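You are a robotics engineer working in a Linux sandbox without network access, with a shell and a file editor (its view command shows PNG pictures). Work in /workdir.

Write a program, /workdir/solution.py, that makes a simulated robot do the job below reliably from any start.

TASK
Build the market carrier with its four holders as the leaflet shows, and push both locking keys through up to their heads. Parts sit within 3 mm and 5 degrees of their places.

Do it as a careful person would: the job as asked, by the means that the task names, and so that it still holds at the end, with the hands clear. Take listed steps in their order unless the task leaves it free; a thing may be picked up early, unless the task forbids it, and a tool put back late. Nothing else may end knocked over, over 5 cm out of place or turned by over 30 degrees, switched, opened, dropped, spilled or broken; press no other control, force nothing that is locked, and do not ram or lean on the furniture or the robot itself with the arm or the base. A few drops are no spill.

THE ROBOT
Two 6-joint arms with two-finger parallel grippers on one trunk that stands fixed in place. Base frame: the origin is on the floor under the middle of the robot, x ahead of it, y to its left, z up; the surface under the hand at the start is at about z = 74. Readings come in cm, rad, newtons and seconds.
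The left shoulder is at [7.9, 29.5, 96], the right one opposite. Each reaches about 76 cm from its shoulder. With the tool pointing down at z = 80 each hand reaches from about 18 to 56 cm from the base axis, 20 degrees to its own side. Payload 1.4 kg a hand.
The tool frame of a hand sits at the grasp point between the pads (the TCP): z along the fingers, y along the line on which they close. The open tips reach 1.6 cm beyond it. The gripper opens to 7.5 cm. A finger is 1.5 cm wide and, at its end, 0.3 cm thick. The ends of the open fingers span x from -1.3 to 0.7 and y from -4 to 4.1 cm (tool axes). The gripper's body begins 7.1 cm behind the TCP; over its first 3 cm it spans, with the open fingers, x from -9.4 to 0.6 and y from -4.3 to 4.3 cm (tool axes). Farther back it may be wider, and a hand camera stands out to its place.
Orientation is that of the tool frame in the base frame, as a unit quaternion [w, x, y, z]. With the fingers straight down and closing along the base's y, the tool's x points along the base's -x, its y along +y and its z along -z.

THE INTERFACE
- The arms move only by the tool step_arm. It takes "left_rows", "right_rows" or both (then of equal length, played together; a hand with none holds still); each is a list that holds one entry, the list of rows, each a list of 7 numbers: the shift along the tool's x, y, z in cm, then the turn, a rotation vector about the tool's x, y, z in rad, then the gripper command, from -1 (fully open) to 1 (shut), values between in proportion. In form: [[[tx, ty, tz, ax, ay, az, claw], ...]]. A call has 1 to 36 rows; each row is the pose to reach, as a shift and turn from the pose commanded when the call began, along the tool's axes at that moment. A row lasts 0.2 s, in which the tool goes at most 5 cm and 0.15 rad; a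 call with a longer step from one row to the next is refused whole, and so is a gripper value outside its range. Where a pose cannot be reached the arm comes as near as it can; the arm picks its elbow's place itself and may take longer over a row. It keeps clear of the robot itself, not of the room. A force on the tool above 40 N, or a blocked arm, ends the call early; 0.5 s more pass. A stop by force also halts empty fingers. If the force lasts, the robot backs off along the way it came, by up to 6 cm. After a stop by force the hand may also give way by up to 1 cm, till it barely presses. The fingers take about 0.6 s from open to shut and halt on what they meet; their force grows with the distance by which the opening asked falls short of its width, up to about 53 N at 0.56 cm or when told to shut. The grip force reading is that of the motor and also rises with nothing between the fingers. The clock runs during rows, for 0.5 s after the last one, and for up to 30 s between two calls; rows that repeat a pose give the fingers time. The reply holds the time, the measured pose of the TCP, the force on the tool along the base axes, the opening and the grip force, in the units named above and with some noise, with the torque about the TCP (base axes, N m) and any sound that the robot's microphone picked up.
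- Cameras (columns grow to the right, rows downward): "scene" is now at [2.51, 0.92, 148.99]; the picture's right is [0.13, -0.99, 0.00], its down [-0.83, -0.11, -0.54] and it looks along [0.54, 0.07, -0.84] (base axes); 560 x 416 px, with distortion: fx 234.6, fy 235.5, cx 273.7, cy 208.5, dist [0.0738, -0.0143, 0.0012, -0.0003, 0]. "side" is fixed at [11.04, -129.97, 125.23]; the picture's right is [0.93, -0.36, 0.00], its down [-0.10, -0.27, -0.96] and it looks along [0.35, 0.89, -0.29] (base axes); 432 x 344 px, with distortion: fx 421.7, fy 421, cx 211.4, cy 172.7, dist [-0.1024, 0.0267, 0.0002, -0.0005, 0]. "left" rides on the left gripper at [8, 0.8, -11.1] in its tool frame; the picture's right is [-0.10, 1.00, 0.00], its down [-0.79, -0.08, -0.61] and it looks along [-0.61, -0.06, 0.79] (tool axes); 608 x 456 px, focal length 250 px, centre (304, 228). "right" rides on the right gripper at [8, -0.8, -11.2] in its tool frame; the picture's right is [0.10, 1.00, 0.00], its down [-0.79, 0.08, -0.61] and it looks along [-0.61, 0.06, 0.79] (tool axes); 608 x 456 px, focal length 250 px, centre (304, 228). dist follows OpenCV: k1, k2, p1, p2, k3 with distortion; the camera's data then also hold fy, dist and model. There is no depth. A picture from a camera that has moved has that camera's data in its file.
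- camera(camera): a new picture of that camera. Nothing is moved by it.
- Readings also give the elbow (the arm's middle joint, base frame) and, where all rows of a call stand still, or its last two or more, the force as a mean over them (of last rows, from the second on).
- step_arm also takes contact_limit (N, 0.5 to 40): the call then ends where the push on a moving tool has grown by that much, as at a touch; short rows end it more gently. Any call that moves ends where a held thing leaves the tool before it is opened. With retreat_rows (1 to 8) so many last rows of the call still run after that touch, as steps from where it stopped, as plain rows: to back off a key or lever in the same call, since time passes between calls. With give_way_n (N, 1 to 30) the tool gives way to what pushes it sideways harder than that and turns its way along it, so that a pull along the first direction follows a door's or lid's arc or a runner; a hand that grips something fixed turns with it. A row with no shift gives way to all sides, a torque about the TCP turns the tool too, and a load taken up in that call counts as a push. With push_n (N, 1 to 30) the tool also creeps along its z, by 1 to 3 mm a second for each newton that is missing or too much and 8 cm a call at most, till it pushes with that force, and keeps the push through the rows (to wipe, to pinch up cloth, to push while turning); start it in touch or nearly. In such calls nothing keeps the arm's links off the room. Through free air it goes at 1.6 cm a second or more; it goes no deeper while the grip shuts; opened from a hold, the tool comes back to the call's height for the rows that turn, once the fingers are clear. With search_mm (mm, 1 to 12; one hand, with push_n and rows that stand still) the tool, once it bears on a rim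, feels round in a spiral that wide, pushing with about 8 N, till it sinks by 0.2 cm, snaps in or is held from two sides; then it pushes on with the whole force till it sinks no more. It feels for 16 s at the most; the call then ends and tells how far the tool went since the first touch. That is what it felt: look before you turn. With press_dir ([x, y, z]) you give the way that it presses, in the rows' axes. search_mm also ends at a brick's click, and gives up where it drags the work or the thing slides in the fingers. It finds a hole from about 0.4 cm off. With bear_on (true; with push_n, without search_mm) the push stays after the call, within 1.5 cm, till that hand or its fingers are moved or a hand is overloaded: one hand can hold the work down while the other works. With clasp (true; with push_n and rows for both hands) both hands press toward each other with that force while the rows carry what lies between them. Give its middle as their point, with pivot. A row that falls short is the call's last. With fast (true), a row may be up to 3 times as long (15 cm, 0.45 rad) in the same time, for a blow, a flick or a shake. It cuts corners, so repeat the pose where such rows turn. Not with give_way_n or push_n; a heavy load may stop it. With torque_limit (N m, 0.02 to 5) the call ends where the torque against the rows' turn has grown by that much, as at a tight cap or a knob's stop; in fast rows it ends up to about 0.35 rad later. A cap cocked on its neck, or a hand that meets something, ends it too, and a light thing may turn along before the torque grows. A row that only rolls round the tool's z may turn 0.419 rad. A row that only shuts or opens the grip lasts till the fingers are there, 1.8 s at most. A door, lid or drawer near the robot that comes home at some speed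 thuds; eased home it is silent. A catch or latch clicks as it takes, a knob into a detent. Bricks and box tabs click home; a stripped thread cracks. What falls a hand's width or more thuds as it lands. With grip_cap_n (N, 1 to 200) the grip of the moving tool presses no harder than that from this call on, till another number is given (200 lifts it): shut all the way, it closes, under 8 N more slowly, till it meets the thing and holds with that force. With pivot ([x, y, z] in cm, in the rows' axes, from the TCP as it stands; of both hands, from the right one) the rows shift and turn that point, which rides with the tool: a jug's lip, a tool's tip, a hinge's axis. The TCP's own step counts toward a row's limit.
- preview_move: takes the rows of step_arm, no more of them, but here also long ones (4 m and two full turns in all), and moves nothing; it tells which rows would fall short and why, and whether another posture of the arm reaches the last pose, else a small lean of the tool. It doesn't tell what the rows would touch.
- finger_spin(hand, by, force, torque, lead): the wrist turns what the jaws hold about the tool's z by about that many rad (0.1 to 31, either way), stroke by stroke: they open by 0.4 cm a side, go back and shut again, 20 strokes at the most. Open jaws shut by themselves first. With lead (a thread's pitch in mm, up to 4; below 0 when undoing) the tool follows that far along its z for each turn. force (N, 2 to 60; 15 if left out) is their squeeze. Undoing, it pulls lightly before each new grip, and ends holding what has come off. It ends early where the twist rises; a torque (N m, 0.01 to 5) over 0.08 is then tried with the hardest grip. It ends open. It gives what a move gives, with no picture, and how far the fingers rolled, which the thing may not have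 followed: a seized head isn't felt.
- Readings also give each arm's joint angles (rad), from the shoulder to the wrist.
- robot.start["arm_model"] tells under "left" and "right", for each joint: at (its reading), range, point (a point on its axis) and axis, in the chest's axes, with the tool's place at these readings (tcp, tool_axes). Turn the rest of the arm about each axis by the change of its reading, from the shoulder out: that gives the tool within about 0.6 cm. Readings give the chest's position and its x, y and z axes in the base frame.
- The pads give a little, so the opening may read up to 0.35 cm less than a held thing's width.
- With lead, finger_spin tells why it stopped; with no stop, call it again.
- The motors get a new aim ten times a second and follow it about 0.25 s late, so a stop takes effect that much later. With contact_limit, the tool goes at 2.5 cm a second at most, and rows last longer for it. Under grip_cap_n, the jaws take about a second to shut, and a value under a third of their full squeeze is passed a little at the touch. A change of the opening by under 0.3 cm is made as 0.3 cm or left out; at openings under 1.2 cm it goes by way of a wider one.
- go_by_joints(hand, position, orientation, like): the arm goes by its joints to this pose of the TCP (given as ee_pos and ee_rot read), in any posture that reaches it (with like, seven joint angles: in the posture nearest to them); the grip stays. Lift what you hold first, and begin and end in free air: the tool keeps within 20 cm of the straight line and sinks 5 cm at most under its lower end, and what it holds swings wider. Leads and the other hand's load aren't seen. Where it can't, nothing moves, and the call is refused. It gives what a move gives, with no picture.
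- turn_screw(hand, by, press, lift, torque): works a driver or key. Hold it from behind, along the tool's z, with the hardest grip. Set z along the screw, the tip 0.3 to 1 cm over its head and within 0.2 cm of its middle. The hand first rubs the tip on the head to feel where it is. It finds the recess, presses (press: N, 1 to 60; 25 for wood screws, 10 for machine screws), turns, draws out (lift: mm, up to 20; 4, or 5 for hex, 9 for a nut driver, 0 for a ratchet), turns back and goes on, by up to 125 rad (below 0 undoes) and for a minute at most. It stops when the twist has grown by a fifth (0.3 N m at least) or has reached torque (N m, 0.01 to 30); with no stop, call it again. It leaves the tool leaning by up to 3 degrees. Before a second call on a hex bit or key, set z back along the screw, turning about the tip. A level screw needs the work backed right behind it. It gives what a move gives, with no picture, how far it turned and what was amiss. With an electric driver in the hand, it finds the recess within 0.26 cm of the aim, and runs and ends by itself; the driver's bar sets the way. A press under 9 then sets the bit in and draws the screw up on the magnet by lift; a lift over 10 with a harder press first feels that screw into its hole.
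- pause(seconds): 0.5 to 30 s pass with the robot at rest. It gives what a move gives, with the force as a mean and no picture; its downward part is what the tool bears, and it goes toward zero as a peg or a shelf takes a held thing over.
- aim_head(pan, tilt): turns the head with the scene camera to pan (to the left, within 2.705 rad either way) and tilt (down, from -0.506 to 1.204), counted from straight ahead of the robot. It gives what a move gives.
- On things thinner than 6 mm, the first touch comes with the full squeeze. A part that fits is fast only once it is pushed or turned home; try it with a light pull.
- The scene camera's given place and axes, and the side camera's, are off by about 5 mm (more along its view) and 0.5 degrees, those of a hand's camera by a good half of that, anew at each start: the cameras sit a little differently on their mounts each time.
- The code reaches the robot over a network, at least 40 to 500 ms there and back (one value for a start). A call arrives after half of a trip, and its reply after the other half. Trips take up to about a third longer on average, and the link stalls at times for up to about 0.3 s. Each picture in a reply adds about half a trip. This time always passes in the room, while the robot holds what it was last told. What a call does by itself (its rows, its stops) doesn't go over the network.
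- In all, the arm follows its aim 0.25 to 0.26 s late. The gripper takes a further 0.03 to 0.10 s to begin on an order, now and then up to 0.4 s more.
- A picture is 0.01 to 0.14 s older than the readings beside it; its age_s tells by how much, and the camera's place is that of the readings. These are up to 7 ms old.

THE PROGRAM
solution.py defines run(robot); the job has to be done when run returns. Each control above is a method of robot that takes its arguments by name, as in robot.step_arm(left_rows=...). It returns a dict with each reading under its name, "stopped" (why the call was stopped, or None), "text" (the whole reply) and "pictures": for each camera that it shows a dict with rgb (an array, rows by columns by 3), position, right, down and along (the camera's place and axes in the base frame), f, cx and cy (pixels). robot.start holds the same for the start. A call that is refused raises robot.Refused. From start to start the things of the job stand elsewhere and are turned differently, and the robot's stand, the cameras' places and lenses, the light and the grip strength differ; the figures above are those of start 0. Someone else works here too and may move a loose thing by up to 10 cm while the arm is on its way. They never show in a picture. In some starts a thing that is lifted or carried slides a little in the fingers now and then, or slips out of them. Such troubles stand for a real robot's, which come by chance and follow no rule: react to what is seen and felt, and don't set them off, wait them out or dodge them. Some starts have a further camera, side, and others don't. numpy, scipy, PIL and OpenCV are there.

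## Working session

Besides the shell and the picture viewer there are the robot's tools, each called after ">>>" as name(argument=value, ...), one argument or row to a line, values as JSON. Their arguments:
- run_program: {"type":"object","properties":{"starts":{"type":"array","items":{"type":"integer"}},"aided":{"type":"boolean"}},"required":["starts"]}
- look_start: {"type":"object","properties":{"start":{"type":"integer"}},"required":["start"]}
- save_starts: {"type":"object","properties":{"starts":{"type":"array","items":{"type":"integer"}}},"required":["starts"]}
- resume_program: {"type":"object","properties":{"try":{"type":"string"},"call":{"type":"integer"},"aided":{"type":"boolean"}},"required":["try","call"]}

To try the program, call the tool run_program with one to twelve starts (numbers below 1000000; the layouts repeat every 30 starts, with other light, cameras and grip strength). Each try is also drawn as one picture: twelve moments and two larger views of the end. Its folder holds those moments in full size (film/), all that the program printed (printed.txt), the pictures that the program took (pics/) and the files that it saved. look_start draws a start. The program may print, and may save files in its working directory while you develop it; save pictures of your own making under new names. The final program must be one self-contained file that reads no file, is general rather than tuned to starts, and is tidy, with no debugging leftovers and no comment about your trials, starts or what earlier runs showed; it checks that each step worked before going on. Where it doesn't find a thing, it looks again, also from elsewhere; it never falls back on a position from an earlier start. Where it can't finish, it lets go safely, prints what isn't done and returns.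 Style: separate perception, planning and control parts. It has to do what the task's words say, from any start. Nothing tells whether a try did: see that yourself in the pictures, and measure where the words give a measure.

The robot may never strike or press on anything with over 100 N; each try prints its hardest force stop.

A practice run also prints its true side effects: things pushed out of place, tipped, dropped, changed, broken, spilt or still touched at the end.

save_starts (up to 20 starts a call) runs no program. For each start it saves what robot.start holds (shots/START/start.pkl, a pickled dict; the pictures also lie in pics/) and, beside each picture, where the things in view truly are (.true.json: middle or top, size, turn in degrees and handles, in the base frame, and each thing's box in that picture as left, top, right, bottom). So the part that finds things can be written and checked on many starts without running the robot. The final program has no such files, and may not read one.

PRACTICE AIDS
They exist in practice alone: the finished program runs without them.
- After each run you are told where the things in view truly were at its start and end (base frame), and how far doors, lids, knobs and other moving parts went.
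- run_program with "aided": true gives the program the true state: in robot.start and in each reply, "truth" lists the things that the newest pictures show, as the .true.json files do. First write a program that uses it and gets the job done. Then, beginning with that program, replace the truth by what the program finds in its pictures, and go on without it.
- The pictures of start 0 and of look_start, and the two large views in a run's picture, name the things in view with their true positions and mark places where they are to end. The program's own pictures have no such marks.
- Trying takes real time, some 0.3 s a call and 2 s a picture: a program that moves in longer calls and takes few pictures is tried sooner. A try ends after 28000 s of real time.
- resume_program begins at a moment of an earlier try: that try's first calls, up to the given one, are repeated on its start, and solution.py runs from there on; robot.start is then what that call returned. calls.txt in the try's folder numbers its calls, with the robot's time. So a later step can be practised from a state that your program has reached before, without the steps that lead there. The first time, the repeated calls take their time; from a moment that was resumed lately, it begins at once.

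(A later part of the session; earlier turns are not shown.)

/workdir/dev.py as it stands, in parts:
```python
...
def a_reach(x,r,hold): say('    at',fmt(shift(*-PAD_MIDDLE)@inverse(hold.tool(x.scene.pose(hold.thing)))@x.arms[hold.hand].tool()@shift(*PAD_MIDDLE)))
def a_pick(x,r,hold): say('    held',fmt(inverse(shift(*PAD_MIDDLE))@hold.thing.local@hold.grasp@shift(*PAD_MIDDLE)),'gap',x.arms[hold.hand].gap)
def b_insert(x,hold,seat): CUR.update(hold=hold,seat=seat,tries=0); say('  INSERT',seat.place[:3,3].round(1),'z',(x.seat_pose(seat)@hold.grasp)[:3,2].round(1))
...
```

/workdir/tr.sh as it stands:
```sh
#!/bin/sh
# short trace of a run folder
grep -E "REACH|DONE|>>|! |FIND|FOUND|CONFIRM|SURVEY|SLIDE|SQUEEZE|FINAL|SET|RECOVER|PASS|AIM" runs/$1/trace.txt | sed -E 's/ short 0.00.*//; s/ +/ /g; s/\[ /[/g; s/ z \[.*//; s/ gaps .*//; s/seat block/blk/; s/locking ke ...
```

>>> run_program(
  starts=[64,47,59,67,44,56,43,45,63,69],
  aided=true,
)

```text
start 64: the program crashed; ended at 1020 s after 625 calls; force stops 0; side effects: cr holder3 is still touched; picture: runs/034_start64/film.png
truly, at the start (base frame, cm): carrier floor middle [57.3, 2.4, 74.9], turned -84.0 degrees; long divider middle [54.4, -19.4, 77.4], turned -4.0 degrees; long divider middle [54.1, -23.6, 77.4], turned -4.0 degrees; long divider middle [53.8, -27.8, 77.4], turned -4.0 degrees; cross divider middle [53.5, -32.0, 77.0], turned -4.0 degrees; carrier upright middle [53.5, -44.0, 85.3], turned 98.0 degrees; locking key middle [32.8, -7.4, 74.9], turned 27.0 degrees; carrier upright middle [69.2, -17.8, 85.3], turned 177.0 degrees; locking key middle [33.9, 19.4, 74.9], turned 155.0 degrees; handle bar middle [39.7, 1.0, 74.8], turned -87.0 degrees; stall card middle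 [39.1, -24.6, 77.9], turned -94.0 degrees; seat block middle [35.4, 28.6, 75.6], turned -7.0 degrees; market holder middle [48.0, 38.3, 81.9], turned -7.0 degrees; seat block middle [37.6, 37.1, 75.6], turned -115.0 degrees; market holder middle [45.4, 24.8, 81.9], turned -17.0 degrees; seat block middle [62.8, 48.7, 75.6], turned -30.0 degrees
truly, at the end (base frame, cm): carrier floor middle [48.7, 0.4, 74.9], turned -86.0 degrees; long divider middle [48.7, 0.5, 77.4], turned 94.0 degrees; long divider middle [39.3, -0.2, 77.4], turned 94.0 degrees; long divider middle [58.0, 1.1, 77.4], turned -86.0 degrees; cross divider middle [48.6, 0.5, 77.8], turned 4.0 degrees; carrier upright middle [53.5, -44.0, 85.3], turned 98.0 degrees; locking key middle [32.8, -7.4, 74.9], turned 27.0 degrees; carrier upright middle [69.2, -17.8, 85.3], turned 177.0 degrees; locking key middle [33.9, 19.4, 74.9], turned 155.0 degrees; handle bar middle [32.5, -37.6, 74.8], turned 90.0 degrees; stall card middle [39.1, -24.6, 77.9], turned -94.0 degrees; seat block middle [43.3, 5.6, 76.4], turned 94.0 degrees; market holder middle [54.0, -4.7, 83.7], turned 5.0 degrees; seat block middle [54.1, -4.8, 76.4], turned -86.0 degrees; market holder middle [53.1, 6.3, 83.7], turned 3.0 degrees; seat block middle [44.1, -5.5, 76.4], turned -87.0 degrees
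Mishap: a thing was not where it had been
calls 625 t 1019.4
Traceback (most recent call last):
  File "solution.py", line 3490, in run
    try: _run(spy)
         ~~~~^^^^^
  File "solution.py", line 3380, in run
    builder.build()
    ~~~~~~~~~~~~~^^
  File "solution.py", line 3365, in build
    self.persist(self.fill_all, self.seats[:count + 1])
    ~~~~~~~~~~~~^^^^^^^^^^^^^^^^^^^^^^^^^^^^^^^^^^^^^^^
  File "solution.py", line 3303, in persist
    if step(*arguments):
       ~~~~^^^^^^^^^^^^
  File "solution.py", line 3275, in fill_all
    return all(self.fill(seat) for seat in seats)
  File "solution.py", line 3275, in <genexpr>
    return all(self.fill(seat) for seat in seats)
               ~~~~~~~~~^^^^^^
  File "solution.py", line 3415, in g
    r=f(s,*a,**k)
  File "solution.py", line 3229, in fill
    self.fetch(seat)
    ~~~~~~~~~~^^^^^^
  File "solution.py", line 3268, in fetch
    if not any(self.bring(seat, [t for t in things if rank[t] == k], give) for k in sorted(set(rank.values()))):
           ~~~^^^^^^^^^^^^^^^^^^^^^^^^^^^^^^^^^^^^^^^^^^^^^^^^^^^^^^^^^^^^^^^^^^^^^^^^^^^^^^^^^^^^^^^^^^^^^^^^^
  File "solution.py", line 3268, in <genexpr>
    if not any(self.bring(seat, [t for t in things if rank[t] == k], give) for k in sorted(set(rank.values()))):
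               ~~~~~~~~~~^^^^^^^^^^^^^^^^^^^^^^^^^^^^^^^^^^^^^^^^^^^^^^^^^
  File "solution.py", line 3246, in bring
    self.fit(seat, min(holds, key=lambda hold: hold.cost))
    ~~~~~~~~^^^^^^^^^^^^^^^^^^^^^^^^^^^^^^^^^^^^^^^^^^^^^^
  File "solution.py", line 3234, in fit
    if self.skim(hold):
       ~~~~~~~~~^^^^^^
  File "solution.py", line 2856, in skim
    self.pick(hold, 0.5)
    ~~~~~~~~~^^^^^^^^^^^
  File "solution.py", line 3416, in g
    if after: after(s,r,*a,**k)
              ~~~~~^^^^^^^^^^^^
TypeError: a_pick() takes 3 positional arguments but 4 were given

start 47: the program crashed; ended at 1123 s after 662 calls; force stops 0; side effects: cr holder3 is still touched; picture: runs/034_start47/film.png
truly, at the start (base frame, cm): carrier floor middle [55.4, -3.0, 74.9], turned -91.0 degrees; long divider middle [54.7, -22.7, 77.4], turned 2.0 degrees; long divider middle [54.8, -26.9, 77.4], turned 2.0 degrees; long divider middle [54.9, -31.1, 77.4], turned 2.0 degrees; cross divider middle [55.1, -35.3, 77.0], turned 2.0 degrees; carrier upright middle [70.4, -38.3, 85.3], turned -173.0 degrees; locking key middle [34.1, 0.0, 74.9], turned 136.0 degrees; carrier upright middle [46.5, -48.5, 85.3], turned -96.0 degrees; locking key middle [33.9, -11.8, 74.9], turned 2.0 degrees; handle bar middle [40.8, -1.7, 74.8], turned -90.0 degrees; stall card middle [40.0, -29.4, 77.9], turned -88.0 degrees; seat block middle [46.3, 46.1, 75.6], turned 66.0 degrees; market holder middle [51.6, 33.5, 81.9], turned 18.0 degrees; seat block middle [38.6, 18.6, 75.6], turned -133.0 degrees; market holder middle [49.6, 18.5, 81.9], turned 177.0 degrees; seat block middle [63.8, 38.0, 75.6], turned -66.0 degrees
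truly, at the end (base frame, cm): carrier floor middle [46.6, -2.6, 74.9], turned -94.0 degrees; long divider middle [56.0, -3.3, 77.4], turned 86.0 degrees; long divider middle [37.2, -2.0, 77.4], turned 86.0 degrees; long divider middle [46.6, -2.7, 77.4], turned 86.0 degrees; cross divider middle [46.6, -2.7, 77.8], turned -4.0 degrees; carrier upright middle [70.4, -38.3, 85.3], turned -173.0 degrees; locking key middle [33.0, 38.3, 74.9], turned 177.0 degrees; carrier upright middle [46.5, -48.5, 85.3], turned -96.0 degrees; locking key middle [33.1, 43.5, 74.9], turned 171.0 degrees; handle bar middle [33.0, -43.1, 74.8], turned 89.0 degrees; stall card middle [40.0, -29.4, 77.9], turned -88.0 degrees; seat block middle [41.2, -7.8, 76.4], turned -94.0 degrees; market holder middle [51.1, -8.4, 83.7], turned -3.0 degrees; seat block middle [51.2, -8.5, 76.4], turned -94.0 degrees; market holder middle [51.8, 2.6, 83.7], turned 176.0 degrees; seat block middle [42.0, 3.4, 76.4], turned -94.0 degrees
calls 662 t 1122.7
Traceback (most recent call last):
  File "solution.py", line 3490, in run
    try: _run(spy)
         ~~~~^^^^^
  File "solution.py", line 3380, in run
    builder.build()
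    ~~~~~~~~~~~~~^^
  File "solution.py", line 3365, in build
    self.persist(self.fill_all, self.seats[:count + 1])
    ~~~~~~~~~~~~^^^^^^^^^^^^^^^^^^^^^^^^^^^^^^^^^^^^^^^
  File "solution.py", line 3303, in persist
    if step(*arguments):
       ~~~~^^^^^^^^^^^^
  File "solution.py", line 3275, in fill_all
    return all(self.fill(seat) for seat in seats)
  File "solution.py", line 3275, in <genexpr>
    return all(self.fill(seat) for seat in seats)
               ~~~~~~~~~^^^^^^
  File "solution.py", line 3415, in g
    r=f(s,*a,**k)
  File "solution.py", line 3229, in fill
    self.fetch(seat)
    ~~~~~~~~~~^^^^^^
  File "solution.py", line 3268, in fetch
    if not any(self.bring(seat, [t for t in things if rank[t] == k], give) for k in sorted(set(rank.values()))):
           ~~~^^^^^^^^^^^^^^^^^^^^^^^^^^^^^^^^^^^^^^^^^^^^^^^^^^^^^^^^^^^^^^^^^^^^^^^^^^^^^^^^^^^^^^^^^^^^^^^^^
  File "solution.py", line 3268, in <genexpr>
    if not any(self.bring(seat, [t for t in things if rank[t] == k], give) for k in sorted(set(rank.values()))):
               ~~~~~~~~~~^^^^^^^^^^^^^^^^^^^^^^^^^^^^^^^^^^^^^^^^^^^^^^^^^
  File "solution.py", line 3246, in bring
    self.fit(seat, min(holds, key=lambda hold: hold.cost))
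    ~~~~~~~~^^^^^^^^^^^^^^^^^^^^^^^^^^^^^^^^^^^^^^^^^^^^^^
  File "solution.py", line 3234, in fit
    if self.skim(hold):
       ~~~~~~~~~^^^^^^
  File "solution.py", line 2856, in skim
    self.pick(hold, 0.5)
    ~~~~~~~~~^^^^^^^^^^^
  File "solution.py", line 3416, in g
    if after: after(s,r,*a,**k)
              ~~~~~^^^^^^^^^^^^
TypeError: a_pick() takes 3 positional arguments but 4 were given

start 59: the program crashed; ended at 1182 s after 631 calls; force stops 0; side effects: cr holder3 is still touched; picture: runs/034_start59/film.png
truly, at the start (base frame, cm): carrier floor middle [56.0, -3.5, 74.9], turned -90.0 degrees; long divider middle [52.6, -22.2, 77.4], turned 4.0 degrees; long divider middle [52.9, -26.4, 77.4], turned 4.0 degrees; long divider middle [53.2, -30.6, 77.4], turned 4.0 degrees; cross divider middle [53.5, -34.8, 77.0], turned 4.0 degrees; carrier upright middle [70.1, -45.1, 85.3], turned -107.0 degrees; locking key middle [43.2, 21.0, 74.9], turned -98.0 degrees; carrier upright middle [42.4, -48.0, 85.3], turned -47.0 degrees; locking key middle [34.1, -14.6, 74.9], turned 78.0 degrees; handle bar middle [40.6, -3.5, 74.8], turned -90.0 degrees; stall card middle [38.3, -29.5, 77.9], turned -86.0 degrees; seat block middle [33.9, 3.9, 75.6], turned 23.0 degrees; market holder middle [40.7, 41.5, 81.9], turned -112.0 degrees; market holder middle [53.2, 19.0, 81.9], turned -2.0 degrees; seat block middle [51.4, 34.8, 75.6], turned -113.0 degrees; market holder middle [63.1, 19.1, 81.9], turned 0.0 degrees
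truly, at the end (base frame, cm): carrier floor middle [46.0, -1.5, 74.9], turned -93.0 degrees; long divider middle [55.3, -1.9, 77.4], turned 87.0 degrees; long divider middle [46.0, -1.4, 77.4], turned 87.0 degrees; long divider middle [36.6, -0.9, 77.4], turned 87.0 degrees; cross divider middle [45.9, -1.4, 77.8], turned -3.0 degrees; carrier upright middle [70.1, -45.1, 85.3], turned -107.0 degrees; locking key middle [43.2, 21.0, 74.9], turned -98.0 degrees; carrier upright middle [42.4, -48.0, 85.3], turned -47.0 degrees; locking key middle [31.4, -22.3, 74.9], turned 88.0 degrees; handle bar middle [32.9, -43.1, 74.8], turned 92.0 degrees; stall card middle [38.2, -29.6, 77.9], turned -86.0 degrees; seat block middle [50.7, -7.3, 76.4], turned -92.0 degrees; market holder middle [40.6, -6.7, 83.7], turned 177.0 degrees; seat block middle [41.3, 4.4, 76.4], turned 87.0 degrees; market holder middle [51.1, 4.0, 83.7], turned -3.0 degrees; seat block middle [40.7, -6.8, 76.4], turned 87.0 degrees
calls 631 t 1181.9
Traceback (most recent call last):
  File "solution.py", line 3490, in run
    try: _run(spy)
         ~~~~^^^^^
  File "solution.py", line 3380, in run
    builder.build()
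    ~~~~~~~~~~~~~^^
  File "solution.py", line 3365, in build
    self.persist(self.fill_all, self.seats[:count + 1])
    ~~~~~~~~~~~~^^^^^^^^^^^^^^^^^^^^^^^^^^^^^^^^^^^^^^^
  File "solution.py", line 3303, in persist
    if step(*arguments):
       ~~~~^^^^^^^^^^^^
  File "solution.py", line 3275, in fill_all
    return all(self.fill(seat) for seat in seats)
  File "solution.py", line 3275, in <genexpr>
    return all(self.fill(seat) for seat in seats)
               ~~~~~~~~~^^^^^^
  File "solution.py", line 3415, in g
    r=f(s,*a,**k)
  File "solution.py", line 3229, in fill
    self.fetch(seat)
    ~~~~~~~~~~^^^^^^
  File "solution.py", line 3268, in fetch
    if not any(self.bring(seat, [t for t in things if rank[t] == k], give) for k in sorted(set(rank.values()))):
           ~~~^^^^^^^^^^^^^^^^^^^^^^^^^^^^^^^^^^^^^^^^^^^^^^^^^^^^^^^^^^^^^^^^^^^^^^^^^^^^^^^^^^^^^^^^^^^^^^^^^
  File "solution.py", line 3268, in <genexpr>
    if not any(self.bring(seat, [t for t in things if rank[t] == k], give) for k in sorted(set(rank.values()))):
               ~~~~~~~~~~^^^^^^^^^^^^^^^^^^^^^^^^^^^^^^^^^^^^^^^^^^^^^^^^^
  File "solution.py", line 3247, in bring
    if holds or any(self.put_by(planner.by_way_of_table(thing, give)) for thing in things):
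                ~~~^^^^^^^^^^^^^^^^^^^^^^^^^^^^^^^^^^^^^^^^^^^^^^^^^^^^^^^^^^^^^^^^^^^^^^^
  File "solution.py", line 3247, in <genexpr>
    if holds or any(self.put_by(planner.by_way_of_table(thing, give)) for thing in things):
                    ~~~~~~~~~~~^^^^^^^^^^^^^^^^^^^^^^^^^^^^^^^^^^^^^^
  File "solution.py", line 3101, in put_by
    if plan and not self.skim(plan[0]):
                    ~~~~~~~~~^^^^^^^^^
  File "solution.py", line 2856, in skim
    self.pick(hold, 0.5)
    ~~~~~~~~~^^^^^^^^^^^
  File "solution.py", line 3416, in g
    if after: after(s,r,*a,**k)
              ~~~~~^^^^^^^^^^^^
TypeError: a_pick() takes 3 positional arguments but 4 were given

start 67: the program ran to its end; ended at 1903 s after 1049 calls; force stops 0; side effects: none; picture: runs/034_start67/film.png
truly, at the start (base frame, cm): carrier floor middle [56.0, 1.5, 74.9], turned -90.0 degrees; long divider middle [54.8, -19.3, 77.4], turned 0.0 degrees; long divider middle [54.8, -23.5, 77.4], turned 0.0 degrees; long divider middle [54.8, -27.7, 77.4], turned 0.0 degrees; cross divider middle [54.8, -31.9, 77.0], turned 0.0 degrees; carrier upright middle [55.8, -45.9, 74.7], turned 99.0 degrees; locking key middle [34.9, 9.7, 74.9], turned 167.0 degrees; carrier upright middle [73.8, -42.6, 74.7], turned 121.0 degrees; locking key middle [33.3, -6.3, 74.9], turned 145.0 degrees; handle bar middle [40.6, 1.5, 74.8], turned -90.0 degrees; stall card middle [39.9, -25.6, 77.9], turned -90.0 degrees; seat block middle [57.9, 47.0, 75.6], turned 139.0 degrees; market holder middle [46.2, 48.5, 81.9], turned 106.0 degrees; seat block middle [38.5, 32.2, 75.6], turned 144.0 degrees; market holder middle [52.1, 34.9, 81.9], turned 175.0 degrees; seat block middle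 [34.3, 42.5, 75.6], turned -152.0 degrees
truly, at the end (base frame, cm): carrier floor middle [46.5, 0.8, 74.9], turned -93.0 degrees; long divider middle [56.0, 0.2, 77.4], turned 87.0 degrees; long divider middle [46.6, 0.8, 77.4], turned 87.0 degrees; long divider middle [37.2, 1.3, 77.4], turned 87.0 degrees; cross divider middle [46.6, 0.8, 77.8], turned -3.0 degrees; carrier upright middle [45.9, -11.0, 85.8], turned 87.0 degrees; locking key middle [47.1, 12.3, 96.1], turned 87.0 degrees; carrier upright middle [47.1, 12.6, 85.8], turned 87.0 degrees; locking key middle [45.9, -10.7, 96.1], turned -93.0 degrees; handle bar middle [46.5, 0.9, 94.4], turned 87.0 degrees; stall card middle [46.5, 0.8, 96.7], turned -93.0 degrees; seat block middle [41.8, 6.7, 76.4], turned 87.0 degrees; market holder middle [51.1, -5.1, 83.7], turned -4.0 degrees; seat block middle [51.2, -5.1, 76.4], turned 87.0 degrees; market holder middle [51.7, 6.2, 83.7], turned 177.0 degrees; seat block middle [41.3, -4.5, 76.4], turned 87.0 degrees
Mishap: a thing was not where it had been
calls 1049 t 1903.4

start 44: the program crashed; ended at 1290 s after 705 calls; force stops 0; side effects: cr holder3 is still touched; picture: runs/034_start44/film.png
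truly, at the start (base frame, cm): carrier floor middle [56.5, -3.0, 74.9], turned -97.0 degrees; long divider middle [54.8, -24.3, 77.4], turned 0.0 degrees; long divider middle [54.8, -28.5, 77.4], turned 0.0 degrees; long divider middle [54.8, -32.7, 77.4], turned 0.0 degrees; cross divider middle [54.8, -36.9, 77.0], turned 0.0 degrees; carrier upright middle [36.0, -20.2, 85.3], turned 171.0 degrees; locking key middle [35.1, -9.6, 74.9], turned 46.0 degrees; carrier upright middle [69.4, -45.1, 85.3], turned -129.0 degrees; locking key middle [34.0, -28.2, 74.9], turned 67.0 degrees; handle bar middle [40.8, -3.7, 74.8], turned -90.0 degrees; stall card middle [40.0, -30.6, 77.9], turned -90.0 degrees; seat block middle [43.0, 17.9, 75.6], turned 9.0 degrees; market holder middle [53.6, 33.2, 81.9], turned 86.0 degrees; seat block middle [40.0, 25.8, 75.6], turned -111.0 degrees; market holder middle [51.7, 19.1, 81.9], turned 0.0 degrees; seat block middle [37.5, 36.5, 75.6], turned 47.0 degrees
truly, at the end (base frame, cm): carrier floor middle [45.9, -1.3, 74.9], turned -96.0 degrees; long divider middle [36.6, -0.4, 77.4], turned 84.0 degrees; long divider middle [55.3, -2.3, 77.4], turned 84.0 degrees; long divider middle [45.9, -1.3, 77.4], turned 84.0 degrees; cross divider middle [45.9, -1.3, 77.8], turned -6.0 degrees; carrier upright middle [36.0, -20.2, 85.3], turned 171.0 degrees; locking key middle [33.0, 45.7, 74.9], turned -179.0 degrees; carrier upright middle [69.4, -45.1, 85.3], turned -129.0 degrees; locking key middle [34.0, -28.2, 74.9], turned 67.0 degrees; handle bar middle [47.1, -49.7, 74.8], turned -180.0 degrees; stall card middle [39.9, -30.6, 77.9], turned -90.0 degrees; seat block middle [40.4, -6.4, 76.4], turned -96.0 degrees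; market holder middle [51.3, 3.8, 83.7], turned -5.0 degrees; seat block middle [51.4, 3.7, 76.4], turned -96.0 degrees; market holder middle [50.2, -7.3, 83.7], turned -5.0 degrees; seat block middle [50.3, -7.4, 76.4], turned 85.0 degrees
Mishap: the left arm was stopped
calls 705 t 1289.2
Traceback (most recent call last):
  File "solution.py", line 3490, in run
    try: _run(spy)
         ~~~~^^^^^
  File "solution.py", line 3380, in run
    builder.build()
    ~~~~~~~~~~~~~^^
  File "solution.py", line 3365, in build
    self.persist(self.fill_all, self.seats[:count + 1])
    ~~~~~~~~~~~~^^^^^^^^^^^^^^^^^^^^^^^^^^^^^^^^^^^^^^^
  File "solution.py", line 3303, in persist
    if step(*arguments):
       ~~~~^^^^^^^^^^^^
  File "solution.py", line 3275, in fill_all
    return all(self.fill(seat) for seat in seats)
  File "solution.py", line 3275, in <genexpr>
    return all(self.fill(seat) for seat in seats)
               ~~~~~~~~~^^^^^^
  File "solution.py", line 3415, in g
    r=f(s,*a,**k)
  File "solution.py", line 3229, in fill
    self.fetch(seat)
    ~~~~~~~~~~^^^^^^
  File "solution.py", line 3268, in fetch
    if not any(self.bring(seat, [t for t in things if rank[t] == k], give) for k in sorted(set(rank.values()))):
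           ~~~^^^^^^^^^^^^^^^^^^^^^^^^^^^^^^^^^^^^^^^^^^^^^^^^^^^^^^^^^^^^^^^^^^^^^^^^^^^^^^^^^^^^^^^^^^^^^^^^^
  File "solution.py", line 3268, in <genexpr>
    if not any(self.bring(seat, [t for t in things if rank[t] == k], give) for k in sorted(set(rank.values()))):
               ~~~~~~~~~~^^^^^^^^^^^^^^^^^^^^^^^^^^^^^^^^^^^^^^^^^^^^^^^^^
  File "solution.py", line 3247, in bring
    if holds or any(self.put_by(planner.by_way_of_table(thing, give)) for thing in things):
                ~~~^^^^^^^^^^^^^^^^^^^^^^^^^^^^^^^^^^^^^^^^^^^^^^^^^^^^^^^^^^^^^^^^^^^^^^^
  File "solution.py", line 3247, in <genexpr>
    if holds or any(self.put_by(planner.by_way_of_table(thing, give)) for thing in things):
                    ~~~~~~~~~~~^^^^^^^^^^^^^^^^^^^^^^^^^^^^^^^^^^^^^^
  File "solution.py", line 3101, in put_by
    if plan and not self.skim(plan[0]):
                    ~~~~~~~~~^^^^^^^^^
  File "solution.py", line 2856, in skim
    self.pick(hold, 0.5)
    ~~~~~~~~~^^^^^^^^^^^
  File "solution.py", line 3416, in g
    if after: after(s,r,*a,**k)
              ~~~~~^^^^^^^^^^^^
TypeError: a_pick() takes 3 positional arguments but 4 were given

start 56: the program ran to its end; ended at 1527 s after 879 calls; force stops 0; side effects: none; picture: runs/034_start56/film.png
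truly, at the start (base frame, cm): carrier floor middle [45.9, 2.9, 74.9], turned -94.0 degrees; long divider middle [42.4, -18.3, 77.4], turned -3.0 degrees; long divider middle [42.1, -22.5, 77.4], turned -3.0 degrees; long divider middle [41.9, -26.7, 77.4], turned -3.0 degrees; cross divider middle [41.6, -30.8, 77.0], turned -3.0 degrees; carrier upright middle [59.8, -30.8, 85.3], turned -93.0 degrees; locking key middle [24.4, 1.7, 74.9], turned -103.0 degrees; carrier upright middle [59.2, -21.7, 85.3], turned -28.0 degrees; locking key middle [25.1, -11.4, 74.9], turned 14.0 degrees; handle bar middle [30.6, 6.5, 74.8], turned -90.0 degrees; stall card middle [27.2, -23.7, 77.9], turned -93.0 degrees; seat block middle [33.3, 30.7, 75.6], turned -94.0 degrees; market holder middle [34.7, 52.5, 81.9], turned -51.0 degrees; seat block middle [25.5, 40.9, 75.6], turned 32.0 degrees; market holder middle [41.8, 31.5, 81.9], turned 2.0 degrees; seat block middle [54.9, 41.3, 75.6], turned 171.0 degrees
truly, at the end (base frame, cm): carrier floor middle [45.9, 2.9, 74.9], turned -94.0 degrees; long divider middle [55.3, 2.3, 77.4], turned 86.0 degrees; long divider middle [46.0, 3.0, 77.4], turned 86.0 degrees; long divider middle [36.6, 3.7, 77.4], turned 85.0 degrees; cross divider middle [46.0, 3.0, 77.8], turned -4.0 degrees; carrier upright middle [46.8, 14.7, 85.8], turned -94.0 degrees; locking key middle [45.0, -8.5, 96.2], turned -95.0 degrees; carrier upright middle [45.0, -8.8, 85.8], turned 86.0 degrees; locking key middle [46.8, 14.4, 96.2], turned 86.0 degrees; handle bar middle [45.9, 3.0, 94.4], turned -94.0 degrees; stall card middle [45.9, 3.1, 96.7], turned -94.0 degrees; seat block middle [40.5, -2.3, 76.4], turned -94.0 degrees; market holder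 middle [40.6, -2.1, 83.7], turned 176.0 degrees; seat block middle [51.3, 8.1, 76.4], turned 85.0 degrees; market holder middle [50.4, -2.9, 83.7], turned -5.0 degrees; seat block middle [50.4, -3.0, 76.4], turned 85.0 degrees
Mishap: a thing was not where it had been
calls 879 t 1527.3

start 43: the program crashed; ended at 815 s after 521 calls; force stops 0; side effects: cr holder3 is still touched; picture: runs/034_start43/film.png
truly, at the start (base frame, cm): carrier floor middle [51.2, 1.5, 74.9], turned -92.0 degrees; long divider middle [45.1, -19.5, 77.4], turned -5.0 degrees; long divider middle [44.7, -23.7, 77.4], turned -5.0 degrees; long divider middle [44.3, -27.8, 77.4], turned -5.0 degrees; cross divider middle [43.9, -32.0, 77.0], turned -5.0 degrees; carrier upright middle [64.4, -41.2, 85.3], turned -46.0 degrees; locking key middle [29.2, -8.7, 74.9], turned -150.0 degrees; carrier upright middle [45.0, -45.2, 85.3], turned -27.0 degrees; locking key middle [29.9, 0.1, 74.9], turned 32.0 degrees; handle bar middle [35.6, 1.5, 74.8], turned -90.0 degrees; stall card middle [29.7, -24.4, 77.9], turned -95.0 degrees; seat block middle [30.0, 20.0, 75.6], turned -177.0 degrees; market holder middle [46.6, 37.4, 81.9], turned -112.0 degrees; seat block middle [36.1, 49.4, 75.6], turned 119.0 degrees; market holder middle [45.7, 22.7, 81.9], turned -108.0 degrees; seat block middle [34.3, 37.7, 75.6], turned -154.0 degrees
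truly, at the end (base frame, cm): carrier floor middle [44.9, 1.2, 74.9], turned -92.0 degrees; long divider middle [54.3, 1.0, 77.4], turned 88.0 degrees; long divider middle [44.9, 1.2, 77.4], turned 88.0 degrees; long divider middle [35.5, 1.5, 77.4], turned 88.0 degrees; cross divider middle [44.8, 1.3, 77.8], turned -2.0 degrees; carrier upright middle [64.4, -41.2, 85.3], turned -46.0 degrees; locking key middle [29.2, -8.7, 74.9], turned -150.0 degrees; carrier upright middle [45.0, -45.2, 85.3], turned -27.0 degrees; locking key middle [29.9, 0.1, 74.9], turned 32.0 degrees; handle bar middle [55.5, 47.3, 74.8], turned -2.0 degrees; stall card middle [29.7, -24.4, 77.9], turned -95.0 degrees; seat block middle [49.7, -4.6, 76.4], turned 88.0 degrees; market holder middle [49.6, -4.6, 83.7], turned 178.0 degrees; seat block middle [50.1, 6.6, 76.4], turned 88.0 degrees; market holder middle [39.7, -4.1, 83.7], turned 178.0 degrees; seat block middle [40.1, 6.9, 76.4], turned 88.0 degrees
Mishap: a thing was not where it had been
calls 521 t 815.0
Traceback (most recent call last):
  File "solution.py", line 3490, in run
    try: _run(spy)
         ~~~~^^^^^
  File "solution.py", line 3380, in run
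    builder.build()
    ~~~~~~~~~~~~~^^
  File "solution.py", line 3365, in build
    self.persist(self.fill_all, self.seats[:count + 1])
    ~~~~~~~~~~~~^^^^^^^^^^^^^^^^^^^^^^^^^^^^^^^^^^^^^^^
  File "solution.py", line 3303, in persist
    if step(*arguments):
       ~~~~^^^^^^^^^^^^
  File "solution.py", line 3275, in fill_all
    return all(self.fill(seat) for seat in seats)
  File "solution.py", line 3275, in <genexpr>
    return all(self.fill(seat) for seat in seats)
               ~~~~~~~~~^^^^^^
  File "solution.py", line 3415, in g
    r=f(s,*a,**k)
  File "solution.py", line 3229, in fill
    self.fetch(seat)
    ~~~~~~~~~~^^^^^^
  File "solution.py", line 3268, in fetch
    if not any(self.bring(seat, [t for t in things if rank[t] == k], give) for k in sorted(set(rank.values()))):
           ~~~^^^^^^^^^^^^^^^^^^^^^^^^^^^^^^^^^^^^^^^^^^^^^^^^^^^^^^^^^^^^^^^^^^^^^^^^^^^^^^^^^^^^^^^^^^^^^^^^^
  File "solution.py", line 3268, in <genexpr>
    if not any(self.bring(seat, [t for t in things if rank[t] == k], give) for k in sorted(set(rank.values()))):
               ~~~~~~~~~~^^^^^^^^^^^^^^^^^^^^^^^^^^^^^^^^^^^^^^^^^^^^^^^^^
  File "solution.py", line 3247, in bring
    if holds or any(self.put_by(planner.by_way_of_table(thing, give)) for thing in things):
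                ~~~^^^^^^^^^^^^^^^^^^^^^^^^^^^^^^^^^^^^^^^^^^^^^^^^^^^^^^^^^^^^^^^^^^^^^^^
  File "solution.py", line 3247, in <genexpr>
    if holds or any(self.put_by(planner.by_way_of_table(thing, give)) for thing in things):
                    ~~~~~~~~~~~^^^^^^^^^^^^^^^^^^^^^^^^^^^^^^^^^^^^^^
  File "solution.py", line 3101, in put_by
    if plan and not self.skim(plan[0]):
                    ~~~~~~~~~^^^^^^^^^
  File "solution.py", line 2856, in skim
    self.pick(hold, 0.5)
    ~~~~~~~~~^^^^^^^^^^^
  File "solution.py", line 3416, in g
    if after: after(s,r,*a,**k)
              ~~~~~^^^^^^^^^^^^
TypeError: a_pick() takes 3 positional arguments but 4 were given

start 45: the program crashed; ended at 873 s after 573 calls; force stops 0; side effects: cr holder3 is still touched; picture: runs/034_start45/film.png
truly, at the start (base frame, cm): carrier floor middle [50.0, 2.4, 74.9], turned -89.0 degrees; long divider middle [43.3, -22.4, 77.4], turned 2.0 degrees; long divider middle [43.5, -26.6, 77.4], turned 2.0 degrees; long divider middle [43.6, -30.8, 77.4], turned 2.0 degrees; cross divider middle [43.7, -35.0, 77.0], turned 2.0 degrees; carrier upright middle [28.4, -13.1, 85.3], turned -35.0 degrees; locking key middle [28.8, 18.9, 74.9], turned 112.0 degrees; carrier upright middle [65.6, -33.3, 85.3], turned -20.0 degrees; locking key middle [28.7, -5.1, 74.9], turned 75.0 degrees; handle bar middle [34.8, 1.4, 74.8], turned -87.0 degrees; stall card middle [28.7, -29.2, 77.9], turned -88.0 degrees; seat block middle [34.7, 27.4, 75.6], turned -89.0 degrees; market holder middle [48.0, 37.1, 81.9], turned 4.0 degrees; seat block middle [35.4, 50.0, 75.6], turned -87.0 degrees; market holder middle [47.2, 24.5, 81.9], turned -18.0 degrees; seat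 block middle [46.2, 49.2, 75.6], turned 111.0 degrees
truly, at the end (base frame, cm): carrier floor middle [46.4, 0.6, 74.9], turned -92.0 degrees; long divider middle [55.8, 0.2, 77.4], turned 88.0 degrees; long divider middle [46.4, 0.6, 77.4], turned 88.0 degrees; long divider middle [37.0, 0.9, 77.4], turned 88.0 degrees; cross divider middle [46.4, 0.6, 77.8], turned -2.0 degrees; carrier upright middle [28.4, -13.1, 85.3], turned -35.0 degrees; locking key middle [28.8, 18.9, 74.9], turned 112.0 degrees; carrier upright middle [65.6, -33.3, 85.3], turned -20.0 degrees; locking key middle [28.7, -5.1, 74.9], turned 75.0 degrees; handle bar middle [43.6, -48.1, 74.8], turned -179.0 degrees; stall card middle [28.7, -29.2, 77.9], turned -88.0 degrees; seat block middle [41.6, 6.4, 76.4], turned -92.0 degrees; market holder middle [51.0, -5.2, 83.7], turned -3.0 degrees; seat block middle [41.2, -4.7, 76.4], turned 88.0 degrees; market holder middle [51.4, 6.1, 83.7], turned -2.0 degrees; seat block middle [51.5, 6.0, 76.4], turned 88.0 degrees
calls 573 t 873.4
Traceback (most recent call last):
  File "solution.py", line 3490, in run
    try: _run(spy)
         ~~~~^^^^^
  File "solution.py", line 3380, in run
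    builder.build()
    ~~~~~~~~~~~~~^^
  File "solution.py", line 3365, in build
    self.persist(self.fill_all, self.seats[:count + 1])
    ~~~~~~~~~~~~^^^^^^^^^^^^^^^^^^^^^^^^^^^^^^^^^^^^^^^
  File "solution.py", line 3303, in persist
    if step(*arguments):
       ~~~~^^^^^^^^^^^^
  File "solution.py", line 3275, in fill_all
    return all(self.fill(seat) for seat in seats)
  File "solution.py", line 3275, in <genexpr>
    return all(self.fill(seat) for seat in seats)
               ~~~~~~~~~^^^^^^
  File "solution.py", line 3415, in g
    r=f(s,*a,**k)
  File "solution.py", line 3229, in fill
    self.fetch(seat)
    ~~~~~~~~~~^^^^^^
  File "solution.py", line 3268, in fetch
    if not any(self.bring(seat, [t for t in things if rank[t] == k], give) for k in sorted(set(rank.values()))):
           ~~~^^^^^^^^^^^^^^^^^^^^^^^^^^^^^^^^^^^^^^^^^^^^^^^^^^^^^^^^^^^^^^^^^^^^^^^^^^^^^^^^^^^^^^^^^^^^^^^^^
  File "solution.py", line 3268, in <genexpr>
    if not any(self.bring(seat, [t for t in things if rank[t] == k], give) for k in sorted(set(rank.values()))):
               ~~~~~~~~~~^^^^^^^^^^^^^^^^^^^^^^^^^^^^^^^^^^^^^^^^^^^^^^^^^
  File "solution.py", line 3246, in bring
    self.fit(seat, min(holds, key=lambda hold: hold.cost))
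    ~~~~~~~~^^^^^^^^^^^^^^^^^^^^^^^^^^^^^^^^^^^^^^^^^^^^^^
  File "solution.py", line 3234, in fit
    if self.skim(hold):
       ~~~~~~~~~^^^^^^
  File "solution.py", line 2856, in skim
    self.pick(hold, 0.5)
    ~~~~~~~~~^^^^^^^^^^^
  File "solution.py", line 3416, in g
    if after: after(s,r,*a,**k)
              ~~~~~^^^^^^^^^^^^
TypeError: a_pick() takes 3 positional arguments but 4 were given

start 63: the program ran to its end; ended at 1502 s after 959 calls; force stops 0; side effects: none; picture: runs/034_start63/film.png
truly, at the start (base frame, cm): carrier floor middle [52.5, 0.6, 74.9], turned -91.0 degrees; long divider middle [50.2, -19.9, 77.4], turned -1.0 degrees; long divider middle [50.2, -24.1, 77.4], turned -1.0 degrees; long divider middle [50.1, -28.3, 77.4], turned -1.0 degrees; cross divider middle [50.0, -32.5, 77.0], turned -1.0 degrees; carrier upright middle [46.6, -45.9, 85.3], turned 55.0 degrees; locking key middle [28.0, 17.2, 74.9], turned -160.0 degrees; carrier upright middle [44.8, -16.5, 85.3], turned 89.0 degrees; locking key middle [29.4, -19.0, 74.9], turned -40.0 degrees; handle bar middle [37.4, 2.6, 74.8], turned -88.0 degrees; stall card middle [35.3, -25.9, 77.9], turned -91.0 degrees; seat block middle [32.4, 36.4, 75.6], turned 168.0 degrees; market holder middle [45.8, 40.5, 81.9], turned -5.0 degrees; seat block middle [30.3, 44.7, 75.6], turned 114.0 degrees; market holder middle [47.5, 26.2, 81.9], turned -5.0 degrees; seat block middle [50.5, 51.3, 75.6], turned 154.0 degrees
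truly, at the end (base frame, cm): carrier floor middle [46.4, -0.4, 74.9], turned -91.0 degrees; long divider middle [37.1, -0.3, 77.4], turned 89.0 degrees; long divider middle [46.5, -0.4, 77.4], turned 89.0 degrees; long divider middle [55.8, -0.5, 77.4], turned 89.0 degrees; cross divider middle [46.4, -0.4, 77.8], turned -1.0 degrees; carrier upright middle [46.6, 11.5, 85.8], turned 89.0 degrees; locking key middle [46.6, 11.1, 96.2], turned 89.0 degrees; carrier upright middle [46.3, -12.1, 85.8], turned 89.0 degrees; locking key middle [46.3, -11.8, 96.2], turned -91.0 degrees; handle bar middle [46.4, -0.3, 94.4], turned -91.0 degrees; stall card middle [46.4, -0.4, 96.7], turned -91.0 degrees; seat block middle [51.5, 5.2, 76.4], turned 89.0 degrees; market holder middle [41.4, 5.3, 83.7], turned -2.0 degrees; seat block middle [41.3, -5.9, 76.4], turned -91.0 degrees; market holder middle [51.3, 5.2, 83.7], turned -1.0 degrees; seat block middle [41.5, 5.3, 76.4], turned 89.0 degrees
Mishap: the left arm was stopped
calls 959 t 1501.9

start 69: the program ran to its end; ended at 2127 s after 1140 calls; force stops 0; side effects: none; picture: runs/034_start69/film.png
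truly, at the start (base frame, cm): carrier floor middle [51.9, 8.0, 74.9], turned -87.0 degrees; long divider middle [51.4, -13.5, 77.4], turned -4.0 degrees; long divider middle [51.0, -17.7, 77.4], turned -4.0 degrees; long divider middle [50.7, -21.9, 77.4], turned -4.0 degrees; cross divider middle [50.4, -26.1, 77.0], turned -4.0 degrees; carrier upright middle [31.4, -30.4, 85.3], turned -16.0 degrees; locking key middle [30.4, 11.8, 74.9], turned 51.0 degrees; carrier upright middle [42.2, -38.6, 85.3], turned -131.0 degrees; locking key middle [28.6, 3.0, 74.9], turned 170.0 degrees; handle bar middle [36.3, 6.4, 74.8], turned -92.0 degrees; stall card middle [36.1, -18.7, 77.9], turned -94.0 degrees; seat block middle [38.0, 30.5, 75.6], turned 9.0 degrees; market holder middle [46.3, 41.2, 81.9], turned 1.0 degrees; seat block middle [33.7, 44.6, 75.6], turned -8.0 degrees; market holder middle [47.1, 29.2, 81.9], turned 1.0 degrees; seat block middle [42.9, 52.9, 75.6], turned -136.0 degrees
truly, at the end (base frame, cm): carrier floor middle [46.2, 6.5, 74.9], turned -87.0 degrees; long divider middle [55.6, 7.0, 77.4], turned -87.0 degrees; long divider middle [46.3, 6.5, 77.4], turned 93.0 degrees; long divider middle [36.8, 6.0, 77.4], turned 93.0 degrees; cross divider middle [46.3, 6.5, 77.8], turned 3.0 degrees; carrier upright middle [45.6, 18.3, 85.8], turned 93.0 degrees; locking key middle [45.6, 18.0, 96.2], turned 93.0 degrees; carrier upright middle [46.9, -5.3, 85.8], turned -87.0 degrees; locking key middle [46.9, -5.0, 96.1], turned -87.0 degrees; handle bar middle [46.3, 6.5, 94.4], turned -87.0 degrees; stall card middle [46.3, 6.5, 96.7], turned -87.0 degrees; seat block middle [40.9, 11.8, 76.4], turned -87.0 degrees; market holder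 middle [51.4, 1.2, 83.7], turned 2.0 degrees; seat block middle [51.5, 1.2, 76.4], turned -87.0 degrees; market holder middle [40.8, 11.8, 83.7], turned -178.0 degrees; seat block middle [41.5, 0.7, 76.4], turned 93.0 degrees
Mishap: the holder has left the fingers
Mishap: a holder can't be found
Mishap: a thing was not where it had been
calls 1140 t 2127.1
```

```bash
cd /workdir && sed -i 's/def a_pick(x,r,hold):/def a_pick(x,r,hold,*a):/' dev.py && sed -n 60,100p dev.py | cut -c1-260; cat rs.py; for s in 44 63; do grep -B3 -A1 "was stopped" runs/034_start$s/trace.txt | cut -c1-130; done; ./tr.sh 034_start69 | grep -v -E "AIM|CONFIRMED False" | grep -A24 "holder has left" | cut -c1-120
```

```text
    sc=x.scene; ix=lambda t:t if t is None or t in SIDE else sc.things.index(t)
    return dict(arms={h:dict({k:v for k,v in vars(a).items() if k not in('rig','friction')},fr=vars(a.friction)) for h,a in x.arms.items()},
        models={h:(m.nominal_seat,m.errors) for h,m in sc.arms.items()},head=sc.head,cov=sc.covariance,things=[(ix(t.parent),t.local) for t in sc.things],
        table=x.stock.table,leaflet=x.stock.leaflet,seats=[(ix(s.thing),s.short) for s in x.seats],n=x.rig.robot.n)
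def save(x):
    if x.hold is None and x.seats and x.rig.robot.n!=CUR.get('saved'): CUR['saved']=x.rig.robot.n; pickle.dump(snap(x),open('s%04d.pkl'%x.rig.robot.n,'wb'))
def restore(robot,d):
    spy=Spy(robot); spy.start=dict(robot.start,pictures={h:robot.camera(camera=h)['pictures'][h] for h in SIDE}); spy.n=d['n']+2
    if 'left_ee_pos' not in spy.start: spy.start.update({k:v for k,v in robot.pause(seconds=.5).items() if k!='pictures'}); spy.n+=1
    x=Builder(spy); sc=x.scene; th=lambda i:i if i is None or i in SIDE else sc.things[i]
    for h,a in x.arms.items():
        v=dict(d['arms'][h]); vars(a.friction).update(v.pop('fr')); vars(a).update(v); sc.arms[h].nominal_seat,sc.arms[h].errors=d['models'][h]
    sc.head,sc.covariance,sc.postures=d['head'],d['cov'],x.rig.postures()
    for t,(p,l) in zip(sc.things,d['things']): t.parent,t.local=th(p),l
    x.stock.table,x.stock.leaflet=d['table'],d['leaflet']; sc.furniture=[(LEAFLET,d['leaflet'],.3)]
    x.planner.room=surroundings(d['table'])+moved_boxes(d['leaflet'],LEAFLET.boxes); x.planner.unexplored=[]
    x.seats=leaflet_seats(np.sign(sc.pose(x.floor)[0,1]))
    for s,(t,short) in zip(x.seats,d['seats']): s.thing,s.short=th(t),short
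    return x
hook(Explorer,'look',after=a_look); hook(Handler,'reach',b_reach,a_reach); hook(Handler,'pick',after=a_pick); hook(Fitter,'insert',b_insert,a_insert); hook(Fitter,'go_in',b_go_in)
hook(Fitter,'work_in',lambda x,*a:state(x,'start'),lambda x,r,*a:state(x,'worked %s'%r,True)); hook(Arm,'play',after=a_play)
hook(Handler,'set_down',lambda x,h,s:say('  SET',s[:3,3].round(1),'up%.0f'%s[2,2])); hook(Handler,'slide_floor',lambda x,g:say('SLIDE',g[:3,3].round(1)))
hook(Fitter,'squeeze_home',lambda x,s:say('SQUEEZE short %.2f'%s.short),lambda x,r,s:say('  DONE squeeze short %.2f'%s.short,'gaps',[round(l[6],2) for l in LOG[-6:]],*truth_of(x,s.thing)))
hook(Explorer,'find_again',lambda x,*ts:[say('FIND #%d'%x.rig.robot.n,t.name,x.scene.pose(t)[:3,3].round(1)) for t in ts],lambda x,r,*ts:[say('  FOUND',x.scene.pose(t)[:3,3].round(1),'up%.1f'%x.scene.pose(t)[2,2]) for t in ts])
hook(Explorer,'confirm',lambda x,t:say('  CONFIRM?',t.name,apply(x.scene.pose(t),t.shape.middle).round(1),'up',x.scene.pose(t)[2,:3]),lambda x,r,t:say('  CONFIRMED',r,*(truth_of(x,t) if r else ())))
def a_survey(x,r):
    out=[]
    for t in x.rig.robot.start.get('truth') or []:
        d=min([np.linalg.norm(apply(x.scene.pose(k),k.shape.middle)-t['centre']) for k in x.scene.known() if k.name.split()[-1]==t['name'].split()[-1]]+[99])
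        if d>.8: out.append('%s %.1f'%(t['name'],d))
    say('SURVEY #%d missing'%x.rig.robot.n,[t.name for t in x.stock.missing()],'off',out,'least seen',sorted((t.seen,t.name[-5:]) for t in x.scene.known())[:2])
hook(Explorer,'survey',after=a_survey)
hook(Handler,'pass_on',lambda x,a,T,b:say('  PASS',apply(T,a.thing.shape.middle).round(1),'w%.1f c%.1f'%(b.width,b.cost),apply(b.grasp,PAD_MIDDLE).round(1)),lambda x,r,a,T,b:a_pick(x,r,b))
hook(Handler,'shove',lambda x,h,w:say('SLIDE shove',w.round(1)))
hook(Builder,'recover',lambda x:(CUR.pop('seat',None),say('RECOVER #%d'%x.rig.robot.n)))
hook(Builder,'misplaced',after=lambda x,r:say('FINAL',[NAMES[s.shape] for s in r],*[NAMES[s.shape].split()[-1][:3]+fmt(inverse(x.planned_pose(s))@x.scene.pose(s.thing)) for s in x.seats[12:]]))
for m in ('fill','draw_in','finish'): hook(Builder,m,lambda x,*a:save(x))
_print=print
def print(*a,**k):
    _print(*a,**k)
    if not k: say('>>',*a)
# python3 rs.py RUNDIR CALL [main.py]: a solution that goes on from a snapshot
import sys,base64,zlib,glob,cat
d=glob.glob('/workdir/runs/%s*'%sys.argv[1])[0]; blob=base64.b64encode(zlib.compress(open('%s/s%04d.pkl'%(d,int(sys.argv[2])),'rb').read())).decode()
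main=open(sys.argv[3]).read() if len(sys.argv)>3 else '''
def main(x):
    for k in range(len(x.seats)): x.persist(x.fill_all,x.seats[:k+1])
    x.persist(x.finish)
'''
open('/workdir/lib.py','w').write(cat.source())
open('/workdir/solution.py','w').write(cat.source()+'\n\n'+open('/workdir/dev.py').read()+main+'''
BLOB=%r
def run(robot):
    x=restore(robot,pickle.loads(zlib.decompress(base64.b64decode(BLOB))))
    try: main(x)
    except Trouble as e: print('GAVE UP',e)
    finally: pickle.dump(LOG,open('log.pkl','wb'))
    x.stand_clear()
'''%blob)
print(d)
    held [0.5 -0.2 -1.2|-0.1 0.0 0.2] gap 0.72
  INSERT [5.6 5.  1.8] z [ 0.5 -0.1 -0.9]
    ! 672 stopped in row 11 (left hand): the held thing left the tool; the commanded pose is now the measured one {'heard': 'thud'
>> Mishap: the left arm was stopped
RECOVER #672
    o22s - fl 153/176 #98
    at [2.1 0.8 -0.2|0.2 0.7 0.5]
    ! 104 stopped in row 7 (left hand): the held thing left the tool; the commanded pose is now the measured one {'stopped in row 
>> Mishap: the left arm was stopped
RECOVER #104
>> Mishap: the holder has left the fingers
RECOVER #452
FIND #453 holder [46.4 29.4 74.1]
 ! 504 stopped in row 29 (left hand): the held thing left the tool; the commanded pose is now the measured one {'stopped
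>> Mishap: a holder can't be found
RECOVER #602
FIND #604 holder [59.8 31.2 74. ]
 CONFIRM? holder [40.2 28.8 77.6] up [0. 1. 0.06]
 CONFIRMED True [40.7, 28.6, 77.6] 11.0 86 [73.0, 82.1]
 CONFIRM? holder [66.6 36.6 77.6] up [-0. 1. 0.06]
 CONFIRMED True
 FOUND [72.5 31.4 77.1] up0.1
#629 holder [59.4 46.6 87.6] left c0.59 w0.7 [0. 3.5 13.2]
FIND #631 holder [58.9 50.2 74. ]
 CONFIRM? holder [60.1 52.4 81.9] up [0. 0. 1.]
 CONFIRMED True
 FOUND [60.2 52.4 74. ] up1.0
>> Mishap: a thing was not where it had been
RECOVER #648
#650 holder [56.1 53.8 87.6] left c0.63 w0.7 [4.2 -0.7 13.2] ok1
#685 holder [61.9 40.1 81.5] left c0.86 w0.7 [0. 3.5 13.2] ok1
#720 holder [39.8 26.1 81.4] left c3.61 w3.1 [2.6 3.2 8.4] SET [45.6 49.9 74. ] up1
#748 holder [45.3 46.2 87.6] left c0.52 w0.7 [0. 3.5 13.2] ok1
#784 upright [31.6 -29.7 94. ] left c1.35 w1.4 [0. 0. 20.] ok1
#826 upright [41.7 -39.2 83.2] right c1.05 w4.6 [0. 0. 9.] ok1
```

```bash
cd /workdir && grep -B22 -A30 "holder has left" runs/034_start69/trace.txt | cut -c1-150; grep "! 504" runs/034_start69/trace.txt; grep -B12 -A10 "! 104 " runs/034_start63/trace.txt | cut -c1-150
```

```text
    o177s 34/45 fl 79/91 #415 [66.8 -32.8 99.6|1.3 1.4 1.1]  
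    o178l 143/184 fl - #417 [-7.2 -6.7 61.8|0.1 -0.0 -0.1]  
    o179s 28/35 fl 78/85 #418 [-7.2 -6.7 61.8|0.1 -0.0 -0.1]  
    o180l 145/186 fl - #420 [-6.9 -6.9 61.8|0.1 -0.1 0.0]  
    o181r 113/141 fl 108/150 #421 [-6.3 -6.8 62.0|0.1 -0.2 -0.1]  
   try 1
    o182l 146/186 fl 23/28 #423 [0.8 3.3 23.2|0.6 -0.4 -0.1]  
    o183r 157/229 fl 105/147 #424 [0.9 3.2 23.2|0.6 -0.3 -0.1]  
    start #429 [1.9 1.7 26.1|0.1 -0.1 0.8]  
    o184l 143/185 fl 31/34 #431 [0.4 0.0 -0.7|0.1 -0.2 -0.3]  
    o185r 173/240 fl 102/141 #432 [0.5 0.5 -0.5|0.1 -0.1 -0.5]  
    worked True #432 [0.5 0.5 -0.5|0.1 -0.1 -0.5]  F[-0.  1.  8.]
    o186l 172/237 fl 33/40 #436 [0.1 0.1 -0.3|0.2 -0.1 -0.3]  
    o187r 177/268 fl 105/144 #437 [0.4 0.4 -0.3|0.2 -0.0 -0.5]  
  DONE holder tries 1 short 0.00 [51.4, 1.2, 83.7] 2.0 0 [75.8, 91.6]
REACH #437 t750 holder [45.8 33.8 87.8] left c0.52 w0.7 [ 4.2  0.  13.2] z [ 0.5 -0.  -0.9]
    o188s 72/81 fl 79/89 #440
    o189l 169/212 fl 20/26 #442
    o190s 69/78 fl 79/88 #443
    o191l 209/261 fl 67/92 #445
    o192s 68/76 fl 76/87 #446
    at [-1.6 -0.1 -0.3|0.1 0.0 -0.0]
>> Mishap: the holder has left the fingers
RECOVER #452
FIND #453 holder [46.4 29.4 74.1]
    o193s - fl 78/87 #454
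  AIM #456 left [ 44.  38. 108.]
    o194l - fl 114/154 !hol !hol #457
    o195l - fl 119/158 !hol #459
    o196l - fl MISS !hol !flo !div !div !blo !blo !div #461
    o197l - fl 76/85 !hol #463
    o198s - fl 78/87 #464
    o199l - fl 126/157 !hol #466
  AIM #468 left [54. 31. 94.]
    o200l - fl MISS !hol !flo !blo #469
    o201l - fl 92/143 !hol !div !div !blo !div #471
    o202l - fl 97/110 !hol #473
  AIM #475 left [35. 33. 96.]
    o203l - fl MISS !hol !flo #476
  AIM #478 left [36. 39. 99.]
    o204l - fl 76/142 !hol #479
    o205l - fl MISS !flo !div !blo !key !blo !blo #481
    o206l - fl MISS !hol !flo !blo #483
  AIM #485 left [50. 44. 99.]
    o207l - fl 10/16 !hol #486
  AIM #488 left [57. 49. 99.]
    o208l - fl - !hol #489
    o209l - fl 16/22 !hol !hol #491
  AIM #493 left [53. 49. 94.]
    o210l - fl - !hol #494
  AIM #496 left [ 38.  54. 100.]
    o211l - fl 77/117 #497
    o212l - fl - !hol !hol* #499
    ! 504 stopped in row 29 (left hand): the held thing left the tool; the commanded pose is now the measured one {'stopped in row 29 (left hand)': 'the held thing left the tool; the commanded pose is now the measured one'}
    o14s 60/70 fl 60/70 #76
    o15r 295/362 fl 295/362 #78
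    o16s 55/64 fl 55/64 #79
    at [-1.2 -0.6 -0.4|-0.3 -0.2 0.1]
    o17r 282/358 fl 282/358 #90
REACH #90 t189 seat block [32.  35.9 76.8] left c1.86 w5.3 [0.  0.  2.4] z [ 0.2  0.7 -0.7]
    o18s 30/34 fl 157/178 #92
    o19l 86/108 fl - #94
    o20s 23/27 fl 154/176 #95
    o21l 72/102 fl - #97
    o22s - fl 153/176 #98
    at [2.1 0.8 -0.2|0.2 0.7 0.5]
    ! 104 stopped in row 7 (left hand): the held thing left the tool; the commanded pose is now the measured one {'stopped in row 7 (left hand)': 'the
>> Mishap: the left arm was stopped
RECOVER #104
FIND #105 seat block [32.2 36.2 73.9]
    o23s - fl 153/175 #106
  AIM #108 left [31. 29. 98.]
    o24l - fl 65/73 #109
    o25l - fl 18/22 #111
    o26l - fl 311/372 #113
    o27l - fl - #115
  CONFIRM? seat block [32.1 35.2 75.6] up [0. 0. 1.]
```

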